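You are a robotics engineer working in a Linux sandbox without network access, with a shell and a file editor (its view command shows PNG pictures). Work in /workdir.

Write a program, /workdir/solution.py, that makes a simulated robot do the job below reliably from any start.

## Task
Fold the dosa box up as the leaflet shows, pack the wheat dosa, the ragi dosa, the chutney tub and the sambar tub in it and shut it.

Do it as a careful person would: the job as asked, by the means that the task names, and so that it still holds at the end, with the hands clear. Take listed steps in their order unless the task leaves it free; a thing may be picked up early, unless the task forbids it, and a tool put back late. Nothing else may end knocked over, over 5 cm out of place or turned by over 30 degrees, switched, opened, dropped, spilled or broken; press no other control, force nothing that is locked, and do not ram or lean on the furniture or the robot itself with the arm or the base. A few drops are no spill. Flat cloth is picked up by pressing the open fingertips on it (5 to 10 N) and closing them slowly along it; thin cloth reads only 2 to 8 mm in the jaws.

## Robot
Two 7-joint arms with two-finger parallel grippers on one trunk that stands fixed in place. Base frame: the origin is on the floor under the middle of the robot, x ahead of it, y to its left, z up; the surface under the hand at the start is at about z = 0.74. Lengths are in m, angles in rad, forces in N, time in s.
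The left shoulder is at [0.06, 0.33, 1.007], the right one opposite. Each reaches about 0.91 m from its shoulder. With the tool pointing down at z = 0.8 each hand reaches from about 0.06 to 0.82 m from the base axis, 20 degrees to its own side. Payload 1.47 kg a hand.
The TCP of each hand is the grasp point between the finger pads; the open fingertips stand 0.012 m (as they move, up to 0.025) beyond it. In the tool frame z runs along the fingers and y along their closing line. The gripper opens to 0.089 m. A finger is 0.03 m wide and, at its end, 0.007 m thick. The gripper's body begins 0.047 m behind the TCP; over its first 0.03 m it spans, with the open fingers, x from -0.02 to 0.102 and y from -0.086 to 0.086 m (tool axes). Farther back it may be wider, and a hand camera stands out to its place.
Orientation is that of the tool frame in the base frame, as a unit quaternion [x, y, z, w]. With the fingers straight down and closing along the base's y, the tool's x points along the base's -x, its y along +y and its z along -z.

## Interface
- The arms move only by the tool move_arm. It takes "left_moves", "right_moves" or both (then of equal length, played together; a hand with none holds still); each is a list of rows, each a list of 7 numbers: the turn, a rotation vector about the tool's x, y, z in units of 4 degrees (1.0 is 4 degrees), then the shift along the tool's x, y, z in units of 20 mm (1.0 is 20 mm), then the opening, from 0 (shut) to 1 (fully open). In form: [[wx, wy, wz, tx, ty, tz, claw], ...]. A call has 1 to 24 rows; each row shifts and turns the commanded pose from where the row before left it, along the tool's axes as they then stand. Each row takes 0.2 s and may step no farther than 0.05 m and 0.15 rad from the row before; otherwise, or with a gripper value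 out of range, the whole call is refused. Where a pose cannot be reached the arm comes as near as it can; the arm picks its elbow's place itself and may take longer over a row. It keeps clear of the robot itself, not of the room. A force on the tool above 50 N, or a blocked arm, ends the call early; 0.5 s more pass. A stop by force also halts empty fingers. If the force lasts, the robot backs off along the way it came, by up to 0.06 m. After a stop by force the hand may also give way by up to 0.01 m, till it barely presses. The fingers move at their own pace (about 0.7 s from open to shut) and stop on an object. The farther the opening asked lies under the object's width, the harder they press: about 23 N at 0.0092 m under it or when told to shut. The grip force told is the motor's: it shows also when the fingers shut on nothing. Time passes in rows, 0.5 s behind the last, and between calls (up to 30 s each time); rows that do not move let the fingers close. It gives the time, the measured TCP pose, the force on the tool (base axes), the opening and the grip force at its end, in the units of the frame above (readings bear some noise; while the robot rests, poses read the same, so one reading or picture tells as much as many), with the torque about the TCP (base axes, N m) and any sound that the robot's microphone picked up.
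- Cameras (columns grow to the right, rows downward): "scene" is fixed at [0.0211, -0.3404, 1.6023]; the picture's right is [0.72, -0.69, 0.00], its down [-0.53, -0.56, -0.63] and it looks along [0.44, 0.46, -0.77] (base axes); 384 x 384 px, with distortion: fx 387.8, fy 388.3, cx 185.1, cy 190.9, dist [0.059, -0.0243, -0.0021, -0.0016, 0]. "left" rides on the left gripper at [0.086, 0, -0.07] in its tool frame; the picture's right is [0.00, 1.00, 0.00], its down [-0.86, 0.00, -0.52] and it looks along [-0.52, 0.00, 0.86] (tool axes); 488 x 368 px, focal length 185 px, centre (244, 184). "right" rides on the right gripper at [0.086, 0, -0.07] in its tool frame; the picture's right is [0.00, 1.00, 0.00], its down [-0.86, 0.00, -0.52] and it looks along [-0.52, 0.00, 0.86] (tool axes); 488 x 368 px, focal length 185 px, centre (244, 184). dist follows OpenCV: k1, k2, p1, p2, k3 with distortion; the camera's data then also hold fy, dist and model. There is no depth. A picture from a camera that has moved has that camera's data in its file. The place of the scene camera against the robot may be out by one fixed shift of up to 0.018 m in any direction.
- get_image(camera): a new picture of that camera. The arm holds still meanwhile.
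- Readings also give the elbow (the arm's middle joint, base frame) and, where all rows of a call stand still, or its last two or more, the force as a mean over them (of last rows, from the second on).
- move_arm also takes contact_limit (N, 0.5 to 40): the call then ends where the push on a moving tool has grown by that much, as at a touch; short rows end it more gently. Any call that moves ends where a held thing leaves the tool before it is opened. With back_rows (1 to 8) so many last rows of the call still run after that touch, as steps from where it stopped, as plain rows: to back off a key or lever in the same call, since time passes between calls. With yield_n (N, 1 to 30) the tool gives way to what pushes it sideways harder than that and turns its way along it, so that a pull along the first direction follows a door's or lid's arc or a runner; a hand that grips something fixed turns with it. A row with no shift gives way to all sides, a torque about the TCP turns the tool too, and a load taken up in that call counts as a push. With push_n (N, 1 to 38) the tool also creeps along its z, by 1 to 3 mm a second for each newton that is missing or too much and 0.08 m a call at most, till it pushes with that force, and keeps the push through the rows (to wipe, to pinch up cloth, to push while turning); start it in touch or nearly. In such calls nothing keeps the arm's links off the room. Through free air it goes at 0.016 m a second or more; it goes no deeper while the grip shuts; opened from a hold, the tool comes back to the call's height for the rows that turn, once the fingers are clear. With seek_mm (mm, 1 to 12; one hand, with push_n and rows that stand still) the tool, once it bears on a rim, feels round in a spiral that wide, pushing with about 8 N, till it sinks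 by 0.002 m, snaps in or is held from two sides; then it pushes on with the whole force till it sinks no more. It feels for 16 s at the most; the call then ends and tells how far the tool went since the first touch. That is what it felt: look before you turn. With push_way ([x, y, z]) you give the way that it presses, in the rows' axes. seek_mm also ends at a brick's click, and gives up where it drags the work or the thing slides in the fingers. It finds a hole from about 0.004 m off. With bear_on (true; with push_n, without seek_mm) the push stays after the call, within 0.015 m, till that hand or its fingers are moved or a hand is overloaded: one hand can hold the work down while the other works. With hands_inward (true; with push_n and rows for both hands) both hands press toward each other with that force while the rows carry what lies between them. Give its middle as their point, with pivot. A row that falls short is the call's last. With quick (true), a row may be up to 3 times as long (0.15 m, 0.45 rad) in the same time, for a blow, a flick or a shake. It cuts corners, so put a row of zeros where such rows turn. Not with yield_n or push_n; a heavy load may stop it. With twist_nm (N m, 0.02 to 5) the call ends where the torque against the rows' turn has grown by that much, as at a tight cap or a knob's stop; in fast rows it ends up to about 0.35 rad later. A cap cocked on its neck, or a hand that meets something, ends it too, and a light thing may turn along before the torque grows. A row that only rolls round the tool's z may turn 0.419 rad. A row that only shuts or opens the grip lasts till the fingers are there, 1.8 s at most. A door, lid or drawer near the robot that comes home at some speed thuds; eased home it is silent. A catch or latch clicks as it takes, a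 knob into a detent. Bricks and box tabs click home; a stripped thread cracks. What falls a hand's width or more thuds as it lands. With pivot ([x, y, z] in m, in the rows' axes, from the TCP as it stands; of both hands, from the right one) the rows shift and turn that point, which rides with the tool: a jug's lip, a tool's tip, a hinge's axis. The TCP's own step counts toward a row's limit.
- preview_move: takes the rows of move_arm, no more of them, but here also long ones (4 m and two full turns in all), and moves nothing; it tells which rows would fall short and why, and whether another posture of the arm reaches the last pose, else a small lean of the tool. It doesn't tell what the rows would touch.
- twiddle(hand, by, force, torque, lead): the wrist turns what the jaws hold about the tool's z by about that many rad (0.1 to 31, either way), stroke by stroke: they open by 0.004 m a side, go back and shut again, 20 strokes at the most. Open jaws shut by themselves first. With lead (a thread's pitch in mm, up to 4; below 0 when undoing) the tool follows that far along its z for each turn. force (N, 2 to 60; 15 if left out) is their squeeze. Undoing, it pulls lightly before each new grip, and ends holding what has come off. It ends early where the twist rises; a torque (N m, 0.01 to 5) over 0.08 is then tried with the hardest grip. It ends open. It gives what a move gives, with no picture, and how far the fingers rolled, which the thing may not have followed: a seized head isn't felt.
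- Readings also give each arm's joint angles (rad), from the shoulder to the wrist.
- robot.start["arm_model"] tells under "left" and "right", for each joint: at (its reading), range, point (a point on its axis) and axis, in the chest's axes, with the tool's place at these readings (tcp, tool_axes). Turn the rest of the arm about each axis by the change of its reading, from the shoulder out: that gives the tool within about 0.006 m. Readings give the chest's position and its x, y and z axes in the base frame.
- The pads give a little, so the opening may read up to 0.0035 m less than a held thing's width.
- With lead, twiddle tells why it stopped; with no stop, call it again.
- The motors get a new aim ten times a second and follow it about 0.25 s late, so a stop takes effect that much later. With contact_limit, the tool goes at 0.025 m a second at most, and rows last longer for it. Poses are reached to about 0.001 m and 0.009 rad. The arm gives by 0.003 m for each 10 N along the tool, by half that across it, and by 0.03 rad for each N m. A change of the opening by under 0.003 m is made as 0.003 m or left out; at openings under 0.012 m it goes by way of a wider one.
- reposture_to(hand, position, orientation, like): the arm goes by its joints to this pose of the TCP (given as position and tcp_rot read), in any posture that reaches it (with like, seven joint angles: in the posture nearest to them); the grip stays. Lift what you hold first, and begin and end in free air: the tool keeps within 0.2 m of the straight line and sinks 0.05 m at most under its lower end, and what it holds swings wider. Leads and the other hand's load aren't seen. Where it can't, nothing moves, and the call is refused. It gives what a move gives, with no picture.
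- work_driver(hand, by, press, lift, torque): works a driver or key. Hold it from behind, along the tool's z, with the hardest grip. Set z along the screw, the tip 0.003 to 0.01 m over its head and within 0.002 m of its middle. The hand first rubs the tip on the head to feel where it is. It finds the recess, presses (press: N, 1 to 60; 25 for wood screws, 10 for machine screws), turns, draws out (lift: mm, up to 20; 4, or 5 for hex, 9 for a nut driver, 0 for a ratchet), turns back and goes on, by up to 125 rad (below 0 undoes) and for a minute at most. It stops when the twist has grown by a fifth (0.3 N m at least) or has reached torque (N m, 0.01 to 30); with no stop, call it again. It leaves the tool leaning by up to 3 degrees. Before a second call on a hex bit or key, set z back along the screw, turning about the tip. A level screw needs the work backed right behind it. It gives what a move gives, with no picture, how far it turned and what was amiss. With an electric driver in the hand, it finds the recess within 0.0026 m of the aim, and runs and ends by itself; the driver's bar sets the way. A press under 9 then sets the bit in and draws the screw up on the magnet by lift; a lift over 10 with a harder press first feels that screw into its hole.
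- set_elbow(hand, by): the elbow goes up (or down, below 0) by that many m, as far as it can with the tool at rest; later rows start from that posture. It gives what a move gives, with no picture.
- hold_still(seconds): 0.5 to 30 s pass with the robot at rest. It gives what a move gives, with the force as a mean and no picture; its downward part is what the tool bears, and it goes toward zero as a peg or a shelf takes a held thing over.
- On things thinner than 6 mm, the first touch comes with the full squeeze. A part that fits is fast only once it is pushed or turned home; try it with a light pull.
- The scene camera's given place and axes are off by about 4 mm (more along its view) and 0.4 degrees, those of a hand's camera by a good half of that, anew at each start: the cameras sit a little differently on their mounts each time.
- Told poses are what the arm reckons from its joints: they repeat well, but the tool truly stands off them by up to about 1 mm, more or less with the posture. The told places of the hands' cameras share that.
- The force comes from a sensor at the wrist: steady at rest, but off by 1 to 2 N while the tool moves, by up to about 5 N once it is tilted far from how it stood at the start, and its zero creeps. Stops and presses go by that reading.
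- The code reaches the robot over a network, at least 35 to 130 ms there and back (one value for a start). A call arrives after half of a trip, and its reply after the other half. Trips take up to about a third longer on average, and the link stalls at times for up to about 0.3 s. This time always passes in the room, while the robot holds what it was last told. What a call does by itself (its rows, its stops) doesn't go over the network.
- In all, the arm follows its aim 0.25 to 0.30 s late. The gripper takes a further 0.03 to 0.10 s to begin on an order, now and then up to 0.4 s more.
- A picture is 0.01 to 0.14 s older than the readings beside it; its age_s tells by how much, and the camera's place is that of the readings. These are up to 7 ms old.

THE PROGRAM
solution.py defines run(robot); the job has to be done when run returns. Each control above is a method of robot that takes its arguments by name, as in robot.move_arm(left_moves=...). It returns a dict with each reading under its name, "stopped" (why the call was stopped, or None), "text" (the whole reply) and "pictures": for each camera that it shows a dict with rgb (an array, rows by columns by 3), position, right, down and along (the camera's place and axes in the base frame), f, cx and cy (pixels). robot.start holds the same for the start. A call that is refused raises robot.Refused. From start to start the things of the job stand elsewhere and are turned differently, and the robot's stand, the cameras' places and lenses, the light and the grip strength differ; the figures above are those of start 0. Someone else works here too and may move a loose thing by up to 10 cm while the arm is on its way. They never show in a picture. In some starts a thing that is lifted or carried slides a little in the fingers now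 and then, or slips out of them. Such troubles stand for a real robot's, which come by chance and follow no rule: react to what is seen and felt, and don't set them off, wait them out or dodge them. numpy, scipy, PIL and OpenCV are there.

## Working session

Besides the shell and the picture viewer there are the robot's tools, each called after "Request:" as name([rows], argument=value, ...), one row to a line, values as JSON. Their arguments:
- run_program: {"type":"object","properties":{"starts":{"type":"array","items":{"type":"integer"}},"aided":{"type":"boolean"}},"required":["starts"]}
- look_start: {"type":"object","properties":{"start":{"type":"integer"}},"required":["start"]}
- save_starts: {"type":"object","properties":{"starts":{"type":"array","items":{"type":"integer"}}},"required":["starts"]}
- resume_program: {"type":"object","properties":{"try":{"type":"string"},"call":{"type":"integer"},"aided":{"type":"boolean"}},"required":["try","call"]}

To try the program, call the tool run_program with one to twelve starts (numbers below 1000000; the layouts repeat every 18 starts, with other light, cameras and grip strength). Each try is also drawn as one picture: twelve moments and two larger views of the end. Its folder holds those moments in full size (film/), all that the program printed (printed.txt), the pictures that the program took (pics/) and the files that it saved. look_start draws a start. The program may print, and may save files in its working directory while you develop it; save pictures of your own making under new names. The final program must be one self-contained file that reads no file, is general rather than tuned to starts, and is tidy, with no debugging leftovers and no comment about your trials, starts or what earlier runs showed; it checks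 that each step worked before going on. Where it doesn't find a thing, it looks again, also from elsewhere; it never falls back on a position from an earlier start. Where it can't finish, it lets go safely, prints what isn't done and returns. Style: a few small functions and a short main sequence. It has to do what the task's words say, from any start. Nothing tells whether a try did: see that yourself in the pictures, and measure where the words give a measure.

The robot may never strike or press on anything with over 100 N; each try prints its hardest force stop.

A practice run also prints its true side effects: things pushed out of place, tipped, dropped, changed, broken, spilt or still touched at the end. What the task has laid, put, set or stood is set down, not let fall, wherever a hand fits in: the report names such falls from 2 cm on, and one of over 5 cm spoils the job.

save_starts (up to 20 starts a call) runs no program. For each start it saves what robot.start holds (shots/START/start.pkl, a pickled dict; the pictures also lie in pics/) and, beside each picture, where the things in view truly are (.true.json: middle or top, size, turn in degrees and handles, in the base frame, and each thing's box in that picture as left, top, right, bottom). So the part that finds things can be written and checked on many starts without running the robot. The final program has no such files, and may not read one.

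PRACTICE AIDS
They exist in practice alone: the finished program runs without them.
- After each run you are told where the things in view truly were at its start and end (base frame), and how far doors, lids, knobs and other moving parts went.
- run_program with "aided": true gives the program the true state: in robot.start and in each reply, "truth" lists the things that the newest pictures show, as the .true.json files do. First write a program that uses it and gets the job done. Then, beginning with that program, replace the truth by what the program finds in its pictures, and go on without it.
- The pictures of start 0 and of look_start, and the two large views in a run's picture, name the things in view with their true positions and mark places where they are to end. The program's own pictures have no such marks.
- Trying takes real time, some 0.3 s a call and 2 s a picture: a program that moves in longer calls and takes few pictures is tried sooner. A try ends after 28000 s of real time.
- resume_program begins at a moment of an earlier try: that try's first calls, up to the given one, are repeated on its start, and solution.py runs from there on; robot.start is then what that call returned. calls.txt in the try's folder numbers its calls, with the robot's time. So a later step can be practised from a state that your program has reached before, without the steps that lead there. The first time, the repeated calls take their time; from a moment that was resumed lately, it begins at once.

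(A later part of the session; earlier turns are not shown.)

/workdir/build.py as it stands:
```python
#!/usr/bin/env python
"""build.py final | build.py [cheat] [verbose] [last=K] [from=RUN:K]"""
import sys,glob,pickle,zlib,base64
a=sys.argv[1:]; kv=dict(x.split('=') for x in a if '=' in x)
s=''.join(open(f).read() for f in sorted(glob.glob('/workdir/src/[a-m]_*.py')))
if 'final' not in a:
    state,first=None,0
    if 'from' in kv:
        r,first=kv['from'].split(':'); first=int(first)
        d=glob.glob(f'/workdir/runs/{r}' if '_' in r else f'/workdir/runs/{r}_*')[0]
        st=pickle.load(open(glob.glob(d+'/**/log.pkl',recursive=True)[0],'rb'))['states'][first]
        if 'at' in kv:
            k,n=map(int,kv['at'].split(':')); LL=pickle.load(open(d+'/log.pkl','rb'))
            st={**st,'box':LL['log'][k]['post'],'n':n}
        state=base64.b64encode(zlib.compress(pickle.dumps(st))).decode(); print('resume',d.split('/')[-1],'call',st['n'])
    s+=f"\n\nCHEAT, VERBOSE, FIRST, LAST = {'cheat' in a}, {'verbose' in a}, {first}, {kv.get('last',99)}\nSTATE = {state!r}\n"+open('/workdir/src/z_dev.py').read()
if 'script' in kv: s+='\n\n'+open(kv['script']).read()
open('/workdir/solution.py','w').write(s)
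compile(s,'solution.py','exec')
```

```bash
cd /workdir && cat src/g_job.py
```

```text
# ---------------------------------------------------------------- the job

class Cell:
    """The arms and what is known of the box and the room."""

    def __init__(self, robot):
        readings = dict(robot.start)
        self.arms = left, right = [Arm(robot, readings, side) for side in HALVES]
        left.other, right.other = right, left
        self.box, self.room = Box((0.5, 0.1, 0)), None


def refit(views, box, span):
    """The box as the pictures show it, sought within span if it is not where it was."""
    found = fit(views, box)
    if agreement(views, found) > 0.85:
        return found
    return max(found, fit(views, search(views, box, span)), key=lambda trial: agreement(views, trial))


def measure(cell, views, doubts=()):
    """Take the box's place and folds from these pictures and, for a doubtful fold, from closer by; or give False."""
    span = (0.12, 0.12, 32) if cell.room else (0.2, 0.3, 176)
    box = cell.box
    for trials in doubts:
        fits = [refit(views, guess, span) for guess in (box, scan(views, box, trials)[0])]
        box = Box(max(fits, key=lambda trial: agreement(views, trial)).place, box.folds)
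        best, clarity = scan(views, box, trials)
        if clarity < 4:
            spot = best.rim()[RIM.panel == list(PANELS).index([*trials[0]][-1])].mean(0)
            arm = min(cell.arms, key=lambda arm: np.linalg.norm(arm.aim.p - spot))
            glance(cell, arm, spot, (0, 60, -60, 120, -120, 180))
            views = [*views, View(arm)]
            best = scan(views, box, trials)[0]
        box = best
    box = refit(views, box, span)
    if agreement(views, box) > 0.65:
        cell.box = box
    return cell.box is box


def survey(cell, doubts=()):
    """Look over the whole table from high up; find the box and map what stands round it."""
    for x, y in ((0.37, 0.2), (0.43, 0.16), (0.33, 0.17)):
        travel(cell, {arm: Pose(np.array([x, HALVES[arm.side] * y, 1.08]), attitude(180), 0.0) for arm in cell.arms})
        views = [View(arm) for arm in cell.arms]
        if measure(cell, views, doubts):
            cell.room = Room(views, cell.box, cell.room)
            return views
    raise Trouble("the box is not to be seen")


def get_bearings(cell):
    """Find the blank, and learn from views of it from all sides how the cameras sit on the hands."""
    for _ in range(3):
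        views = survey(cell)
        for arm in cell.arms:
            for cameras in ((70, 110, -70, -110), (0, 30, -30)):
                glance(cell, arm, cell.box.at(0.03, 0, 0), cameras)
                views.append(View(arm))
        cell.box = fit(views, cell.box, calibrate=True)
        if min(agreement([view], cell.box) for view in views) > 0.65:
            cell.room = Room(views[:2], cell.box)
            return
    raise Trouble("the pictures of the blank do not agree")


def glance(cell, arm, spot, cameras, z=0.94):
    """Bring a hand's camera over a spot of the table, or as near to it as there is room."""
    poses = [Pose(spot * LEVEL - back * X + z * Z, attitude(camera), 0.0) for back in (0, 0.05, 0.1) for camera in cameras]
    best = max(poses, key=lambda pose: min(margins(cell.room, arm, HERE, [pose])[0][0], AMPLE))
    travel(cell, {arm: best, arm.other: parked(arm.other)})


def track(cell, arms, doubts=()):
    """Measure the box anew from where these hands are; gives how far it has strayed."""
    before = cell.box
    if not measure(cell, [View(arm) for arm in arms], doubts):
        raise Trouble("the box is not where it was")
    return np.linalg.norm(cell.box.rim() - before.rim(), axis=1).max()


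def take_up(cell, move):
    """Bring the hands over their places for a move, following the box if it strays."""
    for _ in range(3):
        margin, arm, how, aid = choose(cell, move)
        if margin < -0.01:
            break
        other = move.helping(cell.box, aid)[0] if move.helps else parked(arm.other)
        travel(cell, {arm: move.poses(cell.box, how)[0], arm.other: other})
        if track(cell, [arm, arm.other][:move.eyes]) < 0.015:
            return arm, how, aid
    raise Trouble("the hands cannot get at the box")


def withdraw(*arms):
    for arm in arms:
        arm.unbear()
        if arm.aim.p[2] < HOVER - 0.005:
            arm.run(over(arm.aim))


def carry_out(cell, move):
    arm, how, aid = take_up(cell, move)
    move.tried += ((arm, how), (arm.other, aid))
    if move.helps:
        move.brace(arm.other, cell.box, aid)
        track(cell, [arm, arm.other][:move.eyes])
    move.perform(arm, cell.box, how)
    cell.box = move.outcome(cell.box)
    withdraw(arm, arm.other)
    track(cell, cell.arms if move.helps else [arm], move.doubts)


def achieve(cell, move, later=()):
    """Make a move until the pictures show that it has worked; the later ones count if the box has to slide."""
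    for _ in range(4):
        for earlier in move.first(cell.box):
            achieve(cell, earlier, [move, *later])
        try:
            if not isinstance(move, Slide) and cell.box.can_slide() and choose(cell, move)[0] < 0.002:
                make_room(cell, [move, *later])
            carry_out(cell, move)
            if move.done(cell.box):
                return
        except Trouble as trouble:
            print("Trying again:", trouble)
            let_go(cell)
            may_topple = cell.box.folds.get("base", 0) > 12 and not isinstance(move, Tip)
            survey(cell, Tip.doubts + move.doubts if may_topple else move.doubts)
    raise Trouble("the card does not stay as it is folded")


def make_room(cell, moves):
    """Slide the box to where the hands can make these moves on it."""
    for _ in range(4):
        survey(cell)
        goal = place_for(cell, moves)
        if apart(goal, cell.box.place) > 0.006:
            slides = [Slide(cell.box, cell.box.place + share * (goal - cell.box.place)) for share in (1, 0.7, 0.4)]
            achieve(cell, max(slides, key=lambda slide: min(choose(cell, slide)[0], 0)))
        if apart(goal, cell.box.place) < 0.012:
            return


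def work(cell, moves):
    make_room(cell, moves)
    for k, move in enumerate(moves):
        achieve(cell, move, moves[k + 1:])


def let_go(cell):
    """Free both hands and raise them."""
    for arm in sorted(cell.arms, key=lambda arm: arm.give is not None):
        arm.sync()
        with suppress(Trouble):
            if arm.give is None and arm.read("gripper_force") > 2 and arm.pose().w > 0.001:
                arm.run(Pose(w=min(arm.pose().w + 0.02, FULL)))
            withdraw(arm)


def spot_food(cell, view, food):
    return find_food(view, food, cell.room, cell.box)


def locate(cell, arm, name):
    """Look for a food from here, then from over the board and the tray, then from high up."""
    for spot, z in ((None, None), (cell.room.board_middle, 1.02), (cell.box.o, 0.94)):
        if z:
            glance(cell, arm, spot, (180, 150, 120, 90), z)
        found = spot_food(cell, View(arm), FOODS[name])
        if found:
            return found
    for view in survey(cell):
        found = spot_food(cell, view, FOODS[name])
        if found:
            return found
    raise Trouble(f"the {name} is not to be seen")


def is_packed(box, food, point, turn):
    askew = abs(sin(turn - box.place[2])) * (food.length - food.width) / 2
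    return np.all(np.abs(((point - box.o) @ box.R)[:2] - food.spot) + askew < 0.014)


def approach(cell, arm, name, found):
    """Bring the open hand close over a food, following it if it strays; gives the move and its poses."""
    seen = {name: found}
    for _ in range(5):
        move = Carry(arm, cell.box, name, seen)
        margin, _, how, _ = choose(cell, move)
        if margin < -0.02:
            break
        around = move.poses(cell.box, how)[0]
        travel(cell, {arm: around, arm.other: parked(arm.other)})
        view, found = peer(cell, arm, FOODS[name], around)
        others = {other: find_food(view, FOODS[other], cell.room, cell.box) for other in FOODS if other != name}
        seen.update({other: place for other, place in others.items() if place}, **{name: found})
        if np.linalg.norm(found[0] - move.point) < 0.015:
            move = Carry(arm, cell.box, name, seen)
            for way in move.ways:
                if abs(way[0] - how[0]) < 12:
                    return move, move.poses(cell.box, way)
    raise Trouble("the hand cannot get at the food")


def peer(cell, arm, food, around):
    """Look at a food from close over it, else from a little aside; gives the picture and the food's place."""
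    near = Pose(around.p + Carry.OVER * Z, around.R)
    for shift in ((0, 0, 0), (0, 0.06, -0.07), (0, -0.06, -0.07), (-0.06, 0, -0.1), (0.05, 0, -0.1)):
        arm.run(Pose(near.p + near.R @ shift, near.R), STAY)
        view = View(arm)
        found = spot_food(cell, view, food)
        if found:
            if any(shift):
                arm.go(near)
            return view, found
    raise Trouble("the food is not where it was")


def fetch(cell, arm, name, found):
    """Take a food and set it down in the tray; if it slips or the tray has strayed, put it back."""
    move, way = approach(cell, arm, name, found)
    move.grasp(arm, way[0])
    before, slips = cell.box, arm.slips
    why = arm.run(*[pose._replace(w=None) for pose in way[1:]], step=0.025, carrying=True)
    if not why and not (measure(cell, [View(arm)]) and apart(cell.box.place, before.place) < 0.01):
        why = "the box has strayed"
    if why:
        put_back(arm, way)
    else:
        set_down(arm, holding(move.food, cell.box.at(*move.food.spot, CARD), cell.box.place[2] + 180))
    if why or arm.slips > slips:
        raise Trouble(why or "the food slipped in the fingers")
    withdraw(arm)


def put_in(cell, arm, name):
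    """Pack a food, until it has been set down in the tray and is seen lying at its spot."""
    arm.bumps = []
    for _ in range(7):
        try:
            found = locate(cell, arm, name)
            if len(arm.bumps) > 1 and is_packed(cell.box, FOODS[name], *found):
                return
            fetch(cell, arm, name, found)
            track(cell, [arm])
            if is_packed(cell.box, FOODS[name], *locate(cell, arm, name)):
                return
        except Trouble as trouble:
            print("Trying again:", trouble)
            let_go(cell)
            make_room(cell, [Lay(arm), Shut()])
    raise Trouble(f"the {name} does not get into the box")


def side(half):
    spots = [(u, -0.04 * HALVES[half]) for u in (0, 0.05, -0.05)]
    return Crease(half + " side", 0.0485, 11, 154, 6, 87, spots, shifts=(0, 0.035, -0.035))


def front():
    return Crease("front wall", 0.1015, 7, 90, 3, 45, [(0.04, -0.04), (0.04, 0.04), (0.05, 0)])


def wing(half):
    return Crease(half + " wing", 0.0395, 8, 154, 8, 87, [(u, -0.045 * HALVES[half]) for u in (0.2275, 0.2)])


def flap():
    return Crease("flap", 0.04, 9, 111, 0.5, 55, [(0.2, v) for v in (0, 0.045, -0.045)])


def fold_tray(cell):
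    first, second = sorted(map(side, HALVES), key=lambda move: -choose(cell, move)[0])
    achieve(cell, first)
    work(cell, [second, *map(Ears, HALVES), front(), Roll()])


def fold_lid(cell):
    work(cell, [Tip(*Tip.BACK), *map(wing, HALVES), flap(), Tip(0)])


def pack(cell):
    arm = min(cell.arms, key=lambda arm: np.linalg.norm(arm.chain.shoulder - cell.room.board_middle))
    make_room(cell, [Lay(arm), Shut()])
    missing = list(FOODS)
    for _ in range(3):
        for name in missing:
            put_in(cell, arm, name)
        glance(cell, arm, cell.box.o, (cell.box.place[2] + 180,))
        track(cell, [arm])
        missing = [name for name, food in FOODS.items() if not is_packed(cell.box, food, *locate(cell, arm, name))]
        if not missing:
            return
    raise Trouble("the food does not stay in its places")


def shut(cell):
    achieve(cell, Shut())
    achieve(cell, Press())


STEPS = {"find the blank": get_bearings, "fold the sides, the ears and the front wall": fold_tray,
         "fold the back wall, the wings and the flap": fold_lid, "pack the food": pack, "shut the lid": shut}


def run(robot):
    cell = Cell(robot)
    for k, step in enumerate(STEPS.values()):
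        try:
            step(cell)
        except Exception as trouble:
            print(f"Stopped, as {trouble}. Not done: {', '.join(list(STEPS)[k:])}.")
            return let_go(cell)
    print("The box is folded, packed and shut.")
```

```bash
cd /workdir && cat src/z_dev.py && cat dev/brief.sh && ./build.py && echo built && wc -l solution.py
```

```text
# ================================================================ development hooks (not in the final program)
import pickle, base64, time, traceback, zlib
np.set_printoptions(suppress=True, linewidth=200, precision=4)
STD = ("time", "left_", "right_", "chest", "stops so far", "taken", "left joints allow", "right joints allow")
LOG, PICS = [], []


import builtins
TAIL = []


def print(*a):
    text = " ".join(map(str, a))
    with open("log.txt", "a") as f:
        f.write(text + "\n")
    if not text.startswith("      #"):
        TAIL.append(text)


class Spy:
    def __init__(self, robot, start, n):
        self.robot, self.start, self.n, self.Refused, self.t = robot, start, n, robot.Refused, 0
        self.last = dict(start)

    def __getattr__(self, name):
        def call(**kw):
            try:
                r = getattr(self.robot, name)(**kw)
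            except self.Refused as e:
                self.n += 1
                print("   #%d REFUSED %s %s %s" % (self.n, name, str(e)[:300], kw if name != "move_arm" else ""))
                raise
            self.n += 1
            self.last.update(r)
            self.t = self.last.get("time", 0)
            odd = [l for l in r["text"].split("\n") if l and not l.startswith(STD) and "as much as was asked" not in l]
            if odd and name != "get_image":
                print("   #%d" % self.n, " | ".join(odd)[:230])
            if name == "move_arm":
                for s in HALVES:
                    if s + "_moves" in kw and CELL:
                        b = CELL[0].box
                        print("      #%d %s" % (self.n, s[0]), np.round((np.array(r[s + "_position"]) - b.o) @ b.R * 1000, 1), np.round(np.array(r[s + "_ft_force"]) @ b.R, 1), "w %.1f" % (r[s + "_grip_width"] * 1000), "g %.1f" % r[s + "_gripper_force"], "o", np.round(np.array(r[("left" if s == "right" else "right") + "_ft_force"]) @ b.R))
            if name == "get_image":
                PICS.append(dict(n=self.n, side=kw["camera"], picture=r["pictures"][kw["camera"]], truth=things(r),
                                 readings={k: v for k, v in self.last.items() if k not in ("pictures", "truth", "text")}))
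            return r
        return call


def things(r):
    t = r.get("truth") or []
    t = t["things"] if isinstance(t, dict) else t
    return {x["name"].replace("dosa box ", "").replace("lid ", ""): x for x in t}


def short(name):
    return "".join(w[0] for w in name.split()) if name != "base" else "TIP"


def true_box(box, pics):
    T = {}
    for p in pics:
        T.update(p["truth"])
    folds = {k: v["now"] for k, v in T.items() if "now" in v}
    if "dosa box" not in T:
        return None, folds
    b = T["dosa box"]
    if b["tilt"] > 3 and "lid" not in T:
        return None, folds
    if b["tilt"] > 3:
        ax = T["lid"]["axis"]
        yaw = np.degrees(np.arctan2(ax[1], ax[0])) + 90
        place = np.array(T["lid"]["pivot"]) - 0.1345 * heading(yaw)
        folds["base"] = b["tilt"]
    else:
        yaw, place = b["yaw"] + 90, np.array(b["centre"])
        far = [T[k]["pivot"] for k in ("flap", "wall top") if k in T and abs(T[k]["pivot"][2] - 0.7415) < 0.002]
        if far:
            d = (np.array(far[0]) - place)[:2]
            a = np.degrees(np.arctan2(d[1], d[0]))
            yaw += (a - yaw + 90) % 180 - 90
    return np.r_[place[:2], box.place[2] + (yaw - box.place[2] + 180) % 360 - 180], folds


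def report(cell, tag, pics):
    b = cell.box
    place, folds = true_box(b, pics)
    err = "" if place is None else "err %s" % np.round(np.r_[(np.r_[(b.place - place)[:2], 0] @ b.R)[:2] * 1000, (b.place - place)[2]], 1)
    names = [k for k in PANELS if b.folds.get(k, 0) or abs(folds.get(k, 0)) > 1.5]
    print("  #%d t%.0f %s (%.3f %.3f %.1f) %s " % (SPY[0].n, SPY[0].t, tag, *b.place, err) + " ".join(
        "%s %.0f%s" % (short(k), b.folds.get(k, 0), "/%.0f" % folds[k] if k in folds else "") for k in names))
    if CHEAT and place is not None:
        cell.box = Box(place, {**b.folds, **{k: a + 0.01 for k, a in folds.items() if b.folds.get(k, 0) % 90 or abs(a - b.folds.get(k, 0)) > 6}})


def watched(f, tag):
    def g(cell, *a, **kw):
        k, prior, t0 = len(PICS), cell.box, time.process_time()
        entry = dict(tag=tag, prior=(prior.place, prior.folds), doubts=a[1] if tag == "track" and len(a) > 1 else a[0] if tag == "survey" and a else [],
                     mounts={arm.side: arm.mount.copy() for arm in cell.arms})
        try:
            out = f(cell, *a, **kw)
        except Trouble as e:
            print("   !!", tag, e)
            out = None
            if not (CHEAT and tag == "track"):
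                raise
        finally:
            entry.update(pics=list(range(k, len(PICS))), post=(cell.box.place, cell.box.folds))
            LOG.append(entry)
            report(cell, "%s[%d]" % (tag, len(LOG) - 1), PICS[k:])
        if CHEAT and tag == "track":
            return np.linalg.norm((cell.box.place - prior.place) * [1, 1, 0.003])
        return out
    return g


def told(f):
    def g(cell, move):
        out = f(cell, move)
        print(" > %s %s: %s %s aid %s  (#%d)" % (type(move).__name__, getattr(move, "name", getattr(move, "half", getattr(move, "goal", ""))), out[0].side, out[1], out[2], SPY[0].n))
        return out
    return g


def spied(f):
    def g(cell, view, food):
        out = f(cell, view, food)
        name = [k for k in FOODS if FOODS[k] is food][0]
        t = PICS[-1]["truth"].get(name)
        LOG.append(dict(tag="food", name=name, pics=[len(PICS) - 1], mounts={arm.side: arm.mount.copy() for arm in cell.arms}, prior=(cell.box.place, cell.box.folds)))
        print("  #%d food[%d] %s" % (SPY[0].n, len(LOG) - 1, name), out and (np.round(out[0], 3), round(out[1])), "true", t and (t["centre"], t["yaw"], t["tilt"]))
        if CHEAT:
            return t and (np.r_[t["centre"][:2], t["foot_top_z"][0] + 0.0003], t["yaw"])
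        return out
    return g


spot_food = spied(spot_food)
track, survey, take_up = watched(track, "track"), watched(survey, "survey"), told(take_up)
STEPS["find the blank"] = watched(get_bearings, "bearings")
SPY, CELL = [], []


def state_of(cell):
    return dict(n=SPY[0].n, box=(cell.box.place, cell.box.folds), room=cell.room and vars(cell.room),
                arms=[(a.mount, a.aim.w) for a in cell.arms], white=[a.white for a in cell.arms], start={k: SPY[0].start[k] for k in ("arm_model", "chest axes", "chest position")})


def run(robot):
    saved = pickle.loads(zlib.decompress(base64.b64decode(STATE))) if STATE else None
    SPY[:] = [Spy(robot, {**robot.start, **(saved["start"] if saved else {})}, saved["n"] if saved else 0)]
    cell = Cell(SPY[0])
    CELL[:] = [cell]
    del LOG[:], PICS[:]
    if saved:
        cell.box = Box(*saved["box"])
        cell.room = Room.__new__(Room)
        vars(cell.room).update(saved["room"])
        vars(cell.room).setdefault("things", np.minimum(cell.room.board, cell.room.tall))
        for a, (mount, w) in zip(cell.arms, saved["arms"]):
            a.mount, a.aim = mount, a.aim._replace(w=w)
        for a, white in zip(cell.arms, saved.get('white', ())):
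            a.white = white
    states = {}
    try:
        if 'script' in globals():
            script(cell)
        for k, (what, step) in enumerate(STEPS.items()):
            if FIRST <= k <= LAST:
                states[k] = state_of(cell)
                print("== %d %s (#%d t%.0f)" % (k, what, SPY[0].n, SPY[0].t))
                step(cell)
        states[LAST + 1] = state_of(cell)
        print("== finished (#%d t%.0f)" % (SPY[0].n, SPY[0].t), "mounts", [np.round(a.mount * 1000, 1) for a in cell.arms])
    except (Trouble, robot.Refused) as e:
        print("STOPPED:", e)
        try:
            let_go(cell)
        except Exception as e:
            print("let_go failed", e)
    except Exception:
        print(traceback.format_exc())
    finally:
        builtins.print("\n".join([t[:90] for t in TAIL if t.startswith(("Trying", "   !!"))][:5] + [TAIL[-1][-600:]]))
        for p in PICS:
            p["picture"] = {**p["picture"], "rgb": cv2.imencode(".png", np.asarray(p["picture"]["rgb"]))[1]}
        pickle.dump(dict(log=LOG, pics=PICS, states=states, start={k: v for k, v in SPY[0].start.items() if k not in ("pictures",)}), open("log.pkl", "wb"))
#!/bin/bash
# brief log: drop call lines and the tray's constant folds
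grep -v "^      #" runs/$1/log.txt | sed -E 's/ (fw|wt|iw|ls|rs|lfe|rfe|lbe|rbe) (8|9)[0-9](\/(8|9)[0-9])?//g' | cut -c1-${2:-170}
built
1969 solution.py
```

Request:
run_program(starts=[235,253,217,271,236,237,238,239,240,241,242,243], aided=true)

```text
start 235: the program ran to its end; ended at 971 s after 511 calls; force stops 0; side effects: none; picture: runs/065_start235/film.png
truly, at the start (base frame, m): dosa box middle [0.571, 0.182, 0.741], turned 8.0 degrees; wheat dosa middle [0.756, -0.179, 0.765], turned 103.0 degrees; dosa box inside top [0.571, 0.184, 0.743], turned 8.0 degrees; ragi dosa middle [0.688, -0.191, 0.765], turned 98.0 degrees; chutney tub middle [0.603, -0.252, 0.767], turned 100.0 degrees; sambar tub middle [0.587, -0.164, 0.767], turned 100.0 degrees; dosa box left side middle [0.447, 0.165, 0.741], turned to 0.0 degrees (shut 90.0, open 0.0); dosa box left front ear middle [0.463, 0.053, 0.741], turned to -0.0 degrees (shut 90.0, open 0.0); dosa box front wall middle [0.587, 0.072, 0.741], turned to -0.0 degrees (shut 90.0, open 0.0); dosa box left back ear middle [0.432, 0.274, 0.741], turned to 0.0 degrees (shut 90.0, open 0.0); dosa box wall top middle [0.59, 0.045, 0.741], turned to -0.0 degrees (shut 90.0, open 0.0); dosa box inner wall middle [0.594, 0.019, 0.741], turned to -0.0 degrees (shut 90.0, open 0.0); parts board middle [0.664, -0.196, 0.745], turned 100.0 degrees; dosa box back wall middle [0.556, 0.292, 0.741], turned to -0.0 degrees (shut 90.0, open 0.0); dosa box right side middle [0.696, 0.2, 0.741], turned to 0.0 degrees (shut 90.0, open 0.0); dosa box left lid wing middle [0.426, 0.383, 0.741], turned to 0.0 degrees (shut 90.0, open 0.0)
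truly, at the end (base frame, m): dosa box wall top middle [0.441, 0.249, 0.79], turned to 89.6 degrees (shut 90.0, open 0.0); dosa box lid middle [0.493, 0.175, 0.788], turned to 93.8 degrees (shut 90.0, open 0.0); dosa box lid flap middle [0.446, 0.242, 0.766], turned to 85.8 degrees (shut 90.0, open 0.0); dosa box front wall middle [0.439, 0.252, 0.766], turned to 89.4 degrees (shut 90.0, open 0.0); dosa box left lid wing middle [0.571, 0.232, 0.769], turned to 89.4 degrees (shut 90.0, open 0.0); dosa box right side middle [0.405, 0.123, 0.766], turned to 89.5 degrees (shut 90.0, open 0.0); dosa box left side middle [0.572, 0.238, 0.766], turned to 89.9 degrees (shut 90.0, open 0.0); dosa box back wall middle [0.539, 0.109, 0.766], turned to 87.4 degrees (shut 90.0, open 0.0); parts board middle [0.664, -0.196, 0.745], turned 100.0 degrees
truly, parts that move: dosa box left side turns from 90 (shut) to 0 (open) degrees: 0 at the start, 0 to 148.8 on the way, 89.9 at the end; dosa box left front ear turns from 90 (shut) to 0 (open) degrees: -0 at the start, -37.1 to 144.1 on the way, 89.6 at the end; dosa box front wall turns from 90 (shut) to 0 (open) degrees: -0 at the start, -0 to 90.6 on the way, 89.4 at the end; dosa box left back ear turns from 90 (shut) to 0 (open) degrees: 0 at the start, -37.1 to 147.2 on the way, 89.4 at the end; dosa box wall top turns from 90 (shut) to 0 (open) degrees: -0 at the start, -0 to 97.8 on the way, 89.6 at the end; dosa box inner wall turns from 90 (shut) to 0 (open) degrees: -0 at the start, -0 to 109.2 on the way, 89.6 at the end; dosa box back wall turns from 90 (shut) to 0 (open) degrees: -0 at the start, -0 to 90.5 on the way, 87.4 at the end; dosa box right side turns from 90 (shut) to 0 (open) degrees: 0 at the start,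 0 to 143.8 on the way, 89.5 at the end
== finished (#511 t970) mounts [array([ 1.7,  2.6,  1.3, -2.8, -0.8, -6.5]), array([-1.3, -2.3,  0.4,  3.5, -4.7, -1.4])]

start 253: the program ran to its end; ended at 970 s after 511 calls; force stops 0; side effects: none; picture: runs/065_start253/film.png
truly, at the start (base frame, m): dosa box middle [0.571, 0.182, 0.741], turned 8.0 degrees; wheat dosa middle [0.756, -0.179, 0.765], turned 103.0 degrees; dosa box inside top [0.571, 0.184, 0.743], turned 8.0 degrees; ragi dosa middle [0.688, -0.191, 0.765], turned 98.0 degrees; chutney tub middle [0.603, -0.252, 0.767], turned 100.0 degrees; sambar tub middle [0.587, -0.164, 0.767], turned 100.0 degrees; dosa box left side middle [0.447, 0.165, 0.741], turned to 0.0 degrees (shut 90.0, open 0.0); dosa box left back ear middle [0.432, 0.274, 0.741], turned to 0.0 degrees (shut 90.0, open 0.0); dosa box left front ear middle [0.463, 0.053, 0.741], turned to -0.0 degrees (shut 90.0, open 0.0); dosa box back wall middle [0.556, 0.292, 0.741], turned to -0.0 degrees (shut 90.0, open 0.0); dosa box front wall middle [0.587, 0.072, 0.741], turned to -0.0 degrees (shut 90.0, open 0.0); dosa box wall top middle [0.59, 0.045, 0.741], turned to -0.0 degrees (shut 90.0, open 0.0); dosa box left lid wing middle [0.426, 0.383, 0.741], turned to 0.0 degrees (shut 90.0, open 0.0); parts board middle [0.664, -0.196, 0.745], turned 100.0 degrees; dosa box inner wall middle [0.594, 0.019, 0.741], turned to -0.0 degrees (shut 90.0, open 0.0); dosa box lid middle [0.541, 0.396, 0.741], turned to 0.0 degrees (shut 90.0, open 0.0)
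truly, at the end (base frame, m): dosa box inside top [0.494, 0.179, 0.743], turned -146.0 degrees; dosa box wall top middle [0.447, 0.25, 0.79], turned to 89.2 degrees (shut 90.0, open 0.0); dosa box lid middle [0.497, 0.175, 0.788], turned to 93.3 degrees (shut 90.0, open 0.0); dosa box lid flap middle [0.451, 0.243, 0.768], turned to 86.3 degrees (shut 90.0, open 0.0); dosa box front wall middle [0.445, 0.253, 0.766], turned to 89.4 degrees (shut 90.0, open 0.0); dosa box right lid wing middle [0.414, 0.123, 0.77], turned to 87.8 degrees (shut 90.0, open 0.0); dosa box left lid wing middle [0.576, 0.231, 0.77], turned to 88.6 degrees (shut 90.0, open 0.0); dosa box right side middle [0.408, 0.125, 0.766], turned to 89.7 degrees (shut 90.0, open 0.0); dosa box left side middle [0.578, 0.237, 0.766], turned to 90.0 degrees (shut 90.0, open 0.0); dosa box back wall middle [0.542, 0.108, 0.766], turned to 87.4 degrees (shut 90.0, open 0.0); parts board middle [0.664, -0.196, 0.745], turned 100.0 degrees
truly, parts that move: dosa box left side turns from 90 (shut) to 0 (open) degrees: 0 at the start, 0 to 147.6 on the way, 90 at the end; dosa box left back ear turns from 90 (shut) to 0 (open) degrees: 0 at the start, -31.5 to 149 on the way, 89.4 at the end; dosa box left front ear turns from 90 (shut) to 0 (open) degrees: -0 at the start, -31.6 to 142.5 on the way, 89.6 at the end; dosa box back wall turns from 90 (shut) to 0 (open) degrees: -0 at the start, -0.1 to 90.5 on the way, 87.4 at the end; dosa box front wall turns from 90 (shut) to 0 (open) degrees: -0 at the start, -0 to 90.7 on the way, 89.4 at the end; dosa box wall top turns from 90 (shut) to 0 (open) degrees: -0 at the start, -0 to 98.1 on the way, 89.2 at the end; dosa box left lid wing turns from 90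 (shut) to 0 (open) degrees: 0 at the start, 0 to 150.2 on the way, 88.6 at the end; dosa box inner wall turns from 90 (shut) to 0 (open) degrees: -0 at the start, -0 to 109.3 on the way, 89.9 at the end
== finished (#511 t970) mounts [array([-2.4, -1.5,  3.2,  1.3, -1.1, -0.2]), array([-0.1, -1.2,  0.7, -5.4, -6.2,  0.7])]

start 217: the program ran to its end; ended at 948 s after 506 calls; force stops 0; side effects: none; picture: runs/065_start217/film.png
truly, at the start (base frame, m): dosa box middle [0.571, 0.182, 0.741], turned 8.0 degrees; wheat dosa middle [0.756, -0.179, 0.765], turned 103.0 degrees; dosa box inside top [0.571, 0.184, 0.743], turned 8.0 degrees; ragi dosa middle [0.688, -0.191, 0.765], turned 98.0 degrees; chutney tub middle [0.603, -0.252, 0.767], turned 100.0 degrees; sambar tub middle [0.587, -0.164, 0.767], turned 100.0 degrees; dosa box left side middle [0.447, 0.165, 0.741], turned to 0.0 degrees (shut 90.0, open 0.0); dosa box left front ear middle [0.463, 0.053, 0.741], turned to -0.0 degrees (shut 90.0, open 0.0); dosa box left back ear middle [0.432, 0.274, 0.741], turned to 0.0 degrees (shut 90.0, open 0.0); dosa box front wall middle [0.587, 0.072, 0.741], turned to -0.0 degrees (shut 90.0, open 0.0); dosa box back wall middle [0.556, 0.292, 0.741], turned to -0.0 degrees (shut 90.0, open 0.0); dosa box wall top middle [0.59, 0.045, 0.741], turned to -0.0 degrees (shut 90.0, open 0.0); dosa box inner wall middle [0.594, 0.019, 0.741], turned to -0.0 degrees (shut 90.0, open 0.0); dosa box right side middle [0.696, 0.2, 0.741], turned to 0.0 degrees (shut 90.0, open 0.0); dosa box left lid wing middle [0.426, 0.383, 0.741], turned to 0.0 degrees (shut 90.0, open 0.0); dosa box right front ear middle [0.711, 0.088, 0.741],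 turned to -0.0 degrees (shut 90.0, open 0.0)
truly, at the end (base frame, m): dosa box inside top [0.495, 0.184, 0.743], turned -146.0 degrees; dosa box wall top middle [0.447, 0.255, 0.79], turned to 88.2 degrees (shut 90.0, open 0.0); dosa box lid middle [0.497, 0.181, 0.789], turned to 90.7 degrees (shut 90.0, open 0.0); dosa box lid flap middle [0.452, 0.249, 0.77], turned to 89.3 degrees (shut 90.0, open 0.0); dosa box inner wall middle [0.45, 0.252, 0.766], turned to 90.9 degrees (shut 90.0, open 0.0); dosa box front wall middle [0.446, 0.258, 0.766], turned to 89.4 degrees (shut 90.0, open 0.0); dosa box left lid wing middle [0.576, 0.238, 0.771], turned to 88.8 degrees (shut 90.0, open 0.0); dosa box right lid wing middle [0.414, 0.129, 0.771], turned to 87.7 degrees (shut 90.0, open 0.0); dosa box left side middle [0.578, 0.242, 0.766], turned to 89.7 degrees (shut 90.0, open 0.0); dosa box right side middle [0.409, 0.129, 0.766], turned to 89.1 degrees (shut 90.0, open 0.0); dosa box back wall middle [0.542, 0.113, 0.766], turned to 89.3 degrees (shut 90.0, open 0.0); parts board middle [0.664, -0.196, 0.745], turned 100.0 degrees
truly, parts that move: dosa box left side turns from 90 (shut) to 0 (open) degrees: 0 at the start, 0 to 149 on the way, 89.7 at the end; dosa box left front ear turns from 90 (shut) to 0 (open) degrees: -0 at the start, -37.7 to 145.5 on the way, 89.6 at the end; dosa box left back ear turns from 90 (shut) to 0 (open) degrees: 0 at the start, -37.6 to 138.9 on the way, 89.5 at the end; dosa box front wall turns from 90 (shut) to 0 (open) degrees: -0 at the start, -0 to 90.7 on the way, 89.4 at the end; dosa box back wall turns from 90 (shut) to 0 (open) degrees: -0 at the start, -0.4 to 90.5 on the way, 89.3 at the end; dosa box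 wall top turns from 90 (shut) to 0 (open) degrees: -0 at the start, -0 to 97.9 on the way, 88.2 at the end; dosa box inner wall turns from 90 (shut) to 0 (open) degrees: -0 at the start, -0 to 110.2 on the way, 90.9 at the end; dosa box right side turns from 90 (shut) to 0 (open) degrees: 0 at the start, 0 to 144.3 on the way, 89.1 at the end
== finished (#506 t948) mounts [array([ 2.7,  2.5, -1.9,  0.8, -1.2,  2.6]), array([ 0.4,  0.3,  2.7, -1.1,  0. ,  7. ])]

start 271: the program ran to its end; ended at 961 s after 510 calls; force stops 0; side effects: none; picture: runs/065_start271/film.png
truly, at the start (base frame, m): dosa box middle [0.571, 0.182, 0.741], turned 8.0 degrees; wheat dosa middle [0.756, -0.179, 0.765], turned 103.0 degrees; dosa box inside top [0.571, 0.184, 0.743], turned 8.0 degrees; ragi dosa middle [0.688, -0.191, 0.765], turned 98.0 degrees; chutney tub middle [0.603, -0.252, 0.767], turned 100.0 degrees; sambar tub middle [0.587, -0.164, 0.767], turned 100.0 degrees; dosa box left side middle [0.447, 0.165, 0.741], turned to 0.0 degrees (shut 90.0, open 0.0); dosa box left front ear middle [0.463, 0.053, 0.741], turned to -0.0 degrees (shut 90.0, open 0.0); dosa box left back ear middle [0.432, 0.274, 0.741], turned to 0.0 degrees (shut 90.0, open 0.0); parts board middle [0.664, -0.196, 0.745], turned 100.0 degrees; dosa box front wall middle [0.587, 0.072, 0.741], turned to -0.0 degrees (shut 90.0, open 0.0); dosa box wall top middle [0.59, 0.045, 0.741], turned to -0.0 degrees (shut 90.0, open 0.0); dosa box inner wall middle [0.594, 0.019, 0.741], turned to -0.0 degrees (shut 90.0, open 0.0); dosa box back wall middle [0.556, 0.292, 0.741], turned to -0.0 degrees (shut 90.0, open 0.0); dosa box left lid wing middle [0.426, 0.383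, 0.741], turned to 0.0 degrees (shut 90.0, open 0.0)
truly, at the end (base frame, m): dosa box wall top middle [0.441, 0.247, 0.79], turned to 89.2 degrees (shut 90.0, open 0.0); dosa box lid middle [0.492, 0.173, 0.789], turned to 92.5 degrees (shut 90.0, open 0.0); dosa box lid flap middle [0.446, 0.241, 0.769], turned to 87.2 degrees (shut 90.0, open 0.0); dosa box front wall middle [0.439, 0.25, 0.766], turned to 89.4 degrees (shut 90.0, open 0.0); dosa box left lid wing middle [0.571, 0.231, 0.771], turned to 88.3 degrees (shut 90.0, open 0.0); dosa box left side middle [0.572, 0.236, 0.766], turned to 89.9 degrees (shut 90.0, open 0.0); dosa box right side middle [0.405, 0.121, 0.766], turned to 89.2 degrees (shut 90.0, open 0.0); dosa box back wall middle [0.538, 0.107, 0.766], turned to 87.6 degrees (shut 90.0, open 0.0); parts board middle [0.664, -0.196, 0.745], turned 100.0 degrees
truly, parts that move: dosa box left side turns from 90 (shut) to 0 (open) degrees: 0 at the start, 0 to 149.3 on the way, 89.9 at the end; dosa box left front ear turns from 90 (shut) to 0 (open) degrees: -0 at the start, -38.9 to 146.1 on the way, 89.6 at the end; dosa box left back ear turns from 90 (shut) to 0 (open) degrees: 0 at the start, -38.9 to 146 on the way, 89.4 at the end; dosa box front wall turns from 90 (shut) to 0 (open) degrees: -0 at the start, -0 to 90.6 on the way, 89.4 at the end; dosa box wall top turns from 90 (shut) to 0 (open) degrees: -0 at the start, -0 to 98 on the way, 89.2 at the end; dosa box inner wall turns from 90 (shut) to 0 (open) degrees: -0 at the start, -0 to 109 on the way, 90 at the end; dosa box back wall turns from 90 (shut) to 0 (open) degrees: -0 at the start, -0.5 to 90.5 on the way, 87.6 at the end; dosa box left lid wing turns from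 90 (shut) to 0 (open) degrees: 0 at the start, 0 to 149.3 on the way, 88.3 at the end
== finished (#510 t961) mounts [array([ 2.5,  1.4, -5.5, -2.8, -2.6,  4. ]), array([ 0.9,  1.7,  1.9, -3. , -0.9,  2.3])]

start 236: the program ran to its end; ended at 852 s after 451 calls; force stops 0; side effects: none; picture: runs/065_start236/film.png
truly, at the start (base frame, m): dosa box middle [0.449, 0.196, 0.741], turned -123.0 degrees; wheat dosa middle [0.581, -0.2, 0.765], turned 70.0 degrees; dosa box inside top [0.45, 0.196, 0.743], turned -123.0 degrees; ragi dosa middle [0.517, -0.173, 0.765], turned 65.0 degrees; chutney tub middle [0.413, -0.179, 0.767], turned 67.0 degrees; sambar tub middle [0.447, -0.096, 0.767], turned 67.0 degrees; dosa box back wall middle [0.542, 0.136, 0.741], turned to -0.0 degrees (shut 90.0, open 0.0); dosa box left back ear middle [0.61, 0.242, 0.741], turned to 0.0 degrees (shut 90.0, open 0.0); dosa box left side middle [0.517, 0.302, 0.741], turned to 0.0 degrees (shut 90.0, open 0.0); dosa box lid middle [0.631, 0.079, 0.741], turned to 0.0 degrees (shut 90.0, open 0.0); dosa box left lid wing middle [0.696, 0.175, 0.741], turned to 0.0 degrees (shut 90.0, open 0.0); dosa box right back ear middle [0.474, 0.031, 0.741], turned to 0.0 degrees (shut 90.0, open 0.0); dosa box right side middle [0.381, 0.091, 0.741], turned to 0.0 degrees (shut 90.0, open 0.0); dosa box front wall middle [0.356, 0.257, 0.741], turned to -0.0 degrees (shut 90.0, open 0.0); dosa box left front ear middle [0.423, 0.363, 0.741], turned to -0.0 degrees (shut 90.0, open 0.0); parts board middle [0.495, -0.164, 0.745], turned 67.0 degrees
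truly, at the end (base frame, m): dosa box wall top middle [0.281, 0.147, 0.79], turned to 89.1 degrees (shut 90.0, open 0.0); dosa box lid middle [0.365, 0.178, 0.788], turned to 92.2 degrees (shut 90.0, open 0.0); dosa box lid flap middle [0.289, 0.15, 0.768], turned to 87.7 degrees (shut 90.0, open 0.0); dosa box inner wall middle [0.285, 0.149, 0.766], turned to 90.0 degrees (shut 90.0, open 0.0); dosa box front wall middle [0.278, 0.146, 0.766], turned to 89.4 degrees (shut 90.0, open 0.0); dosa box left lid wing middle [0.33, 0.268, 0.77], turned to 89.7 degrees (shut 90.0, open 0.0); dosa box left side middle [0.325, 0.272, 0.766], turned to 89.2 degrees (shut 90.0, open 0.0); dosa box right side middle [0.394, 0.081, 0.766], turned to 90.2 degrees (shut 90.0, open 0.0); dosa box back wall middle [0.442, 0.206, 0.766], turned to 88.6 degrees (shut 90.0, open 0.0); parts board middle [0.495, -0.164, 0.745], turned 67.0 degrees
truly, parts that move: dosa box back wall turns from 90 (shut) to 0 (open) degrees: -0 at the start, -0.1 to 90.5 on the way, 88.6 at the end; dosa box left back ear turns from 90 (shut) to 0 (open) degrees: 0 at the start, -27.9 to 145.3 on the way, 89.5 at the end; dosa box left side turns from 90 (shut) to 0 (open) degrees: 0 at the start, 0 to 146.6 on the way, 89.2 at the end; dosa box lid turns from 90 (shut) to 0 (open) degrees: 0 at the start, -1.1 to 92.2 on the way, 92.2 at the end; dosa box left lid wing turns from 90 (shut) to 0 (open) degrees: 0 at the start, 0 to 151.5 on the way, 89.7 at the end; dosa box right back ear turns from 90 (shut) to 0 (open) degrees: 0 at the start, -34.4 to 149 on the way, 89.5 at the end; dosa box right side turns from 90 (shut) to 0 (open) degrees: 0 at the start, 0 to 148.2 on the way, 90.2 at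 the end; dosa box front wall turns from 90 (shut) to 0 (open) degrees: -0 at the start, -0 to 90.6 on the way, 89.4 at the end
== finished (#451 t852) mounts [array([ 0.6,  4.1,  5.3, -0.1, -1.1,  2.4]), array([-0.1,  0.7, -1.9, -1.6, -4.8, -2.1])]

start 237: the program ran to its end; ended at 844 s after 461 calls; force stops 1, the hardest at 50 N; side effects: none; picture: runs/065_start237/film.png
truly, at the start (base frame, m): dosa box middle [0.475, 0.211, 0.741], turned -91.0 degrees; wheat dosa middle [0.352, -0.209, 0.765], turned -15.0 degrees; dosa box inside top [0.476, 0.211, 0.743], turned -91.0 degrees; ragi dosa middle [0.374, -0.143, 0.765], turned -20.0 degrees; chutney tub middle [0.359, -0.039, 0.767], turned -18.0 degrees; sambar tub middle [0.445, -0.067, 0.767], turned -18.0 degrees; parts board middle [0.381, -0.12, 0.745], turned -18.0 degrees; dosa box front wall middle [0.364, 0.212, 0.741], turned to -0.0 degrees (shut 90.0, open 0.0); dosa box right side middle [0.473, 0.085, 0.741], turned to 0.0 degrees (shut 90.0, open 0.0); dosa box wall top middle [0.337, 0.212, 0.741], turned to -0.0 degrees (shut 90.0, open 0.0); dosa box right front ear middle [0.361, 0.086, 0.741], turned to -0.0 degrees (shut 90.0, open 0.0); dosa box inner wall middle [0.31, 0.212, 0.741], turned to -0.0 degrees (shut 90.0, open 0.0); dosa box back wall middle [0.585, 0.209, 0.741], turned to -0.0 degrees (shut 90.0, open 0.0); dosa box left side middle [0.476, 0.336, 0.741], turned to 0.0 degrees (shut 90.0, open 0.0); dosa box right back ear middle [0.583, 0.084, 0.741], turned to 0.0 degrees (shut 90.0, open 0.0); dosa box left front ear middle [0.364, 0.337, 0.741], turned to -0.0 degrees (shut 90.0, open 0.0)
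truly, at the end (base frame, m): dosa box inside top [0.333, 0.2, 0.743], turned -68.0 degrees; dosa box wall top middle [0.254, 0.169, 0.79], turned to 89.7 degrees (shut 90.0, open 0.0); dosa box lid middle [0.338, 0.202, 0.788], turned to 93.8 degrees (shut 90.0, open 0.0); dosa box lid flap middle [0.261, 0.172, 0.766], turned to 85.8 degrees (shut 90.0, open 0.0); dosa box inner wall middle [0.257, 0.17, 0.766], turned to 89.5 degrees (shut 90.0, open 0.0); dosa box front wall middle [0.251, 0.168, 0.766], turned to 89.4 degrees (shut 90.0, open 0.0); dosa box left lid wing middle [0.3, 0.291, 0.769], turned to 90.1 degrees (shut 90.0, open 0.0); dosa box right lid wing middle [0.371, 0.11, 0.769], turned to 88.1 degrees (shut 90.0, open 0.0); dosa box right side middle [0.369, 0.105, 0.766], turned to 90.0 degrees (shut 90.0, open 0.0); dosa box left side middle [0.294, 0.294, 0.766], turned to 89.8 degrees (shut 90.0, open 0.0); dosa box back wall middle [0.413, 0.232, 0.766], turned to 87.4 degrees (shut 90.0, open 0.0); parts board middle [0.381, -0.12, 0.745], turned -18.0 degrees; dosa box leaflet middle [0.68, 0.632, 0.873], turned -77.0 degrees
truly, parts that move: dosa box front wall turns from 90 (shut) to 0 (open) degrees: -0 at the start, -0 to 90.6 on the way, 89.4 at the end; dosa box right side turns from 90 (shut) to 0 (open) degrees: 0 at the start, 0 to 147.4 on the way, 90 at the end; dosa box wall top turns from 90 (shut) to 0 (open) degrees: -0 at the start, -0 to 97.6 on the way, 89.7 at the end; dosa box right front ear turns from 90 (shut) to 0 (open) degrees: -0 at the start, -30.9 to 146.9 on the way, 89.6 at the end; dosa box inner wall turns from 90 (shut) to 0 (open) degrees: -0 at the start, -0 to 110 on the way, 89.5 at the end; dosa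 box back wall turns from 90 (shut) to 0 (open) degrees: -0 at the start, -0 to 90.5 on the way, 87.4 at the end; dosa box left side turns from 90 (shut) to 0 (open) degrees: 0 at the start, 0 to 149.2 on the way, 89.8 at the end; dosa box right back ear turns from 90 (shut) to 0 (open) degrees: 0 at the start, -30.9 to 155.3 on the way, 89.4 at the end
== finished (#461 t844) mounts [array([ 2.8,  1. ,  2.2, -0.4,  0.1, -1.1]), array([ 0.4,  2. , -1.4,  0.4, -0.1, -2.5])]

start 238: the program ran to its end; ended at 817 s after 448 calls; force stops 0; side effects: none; picture: runs/065_start238/film.png
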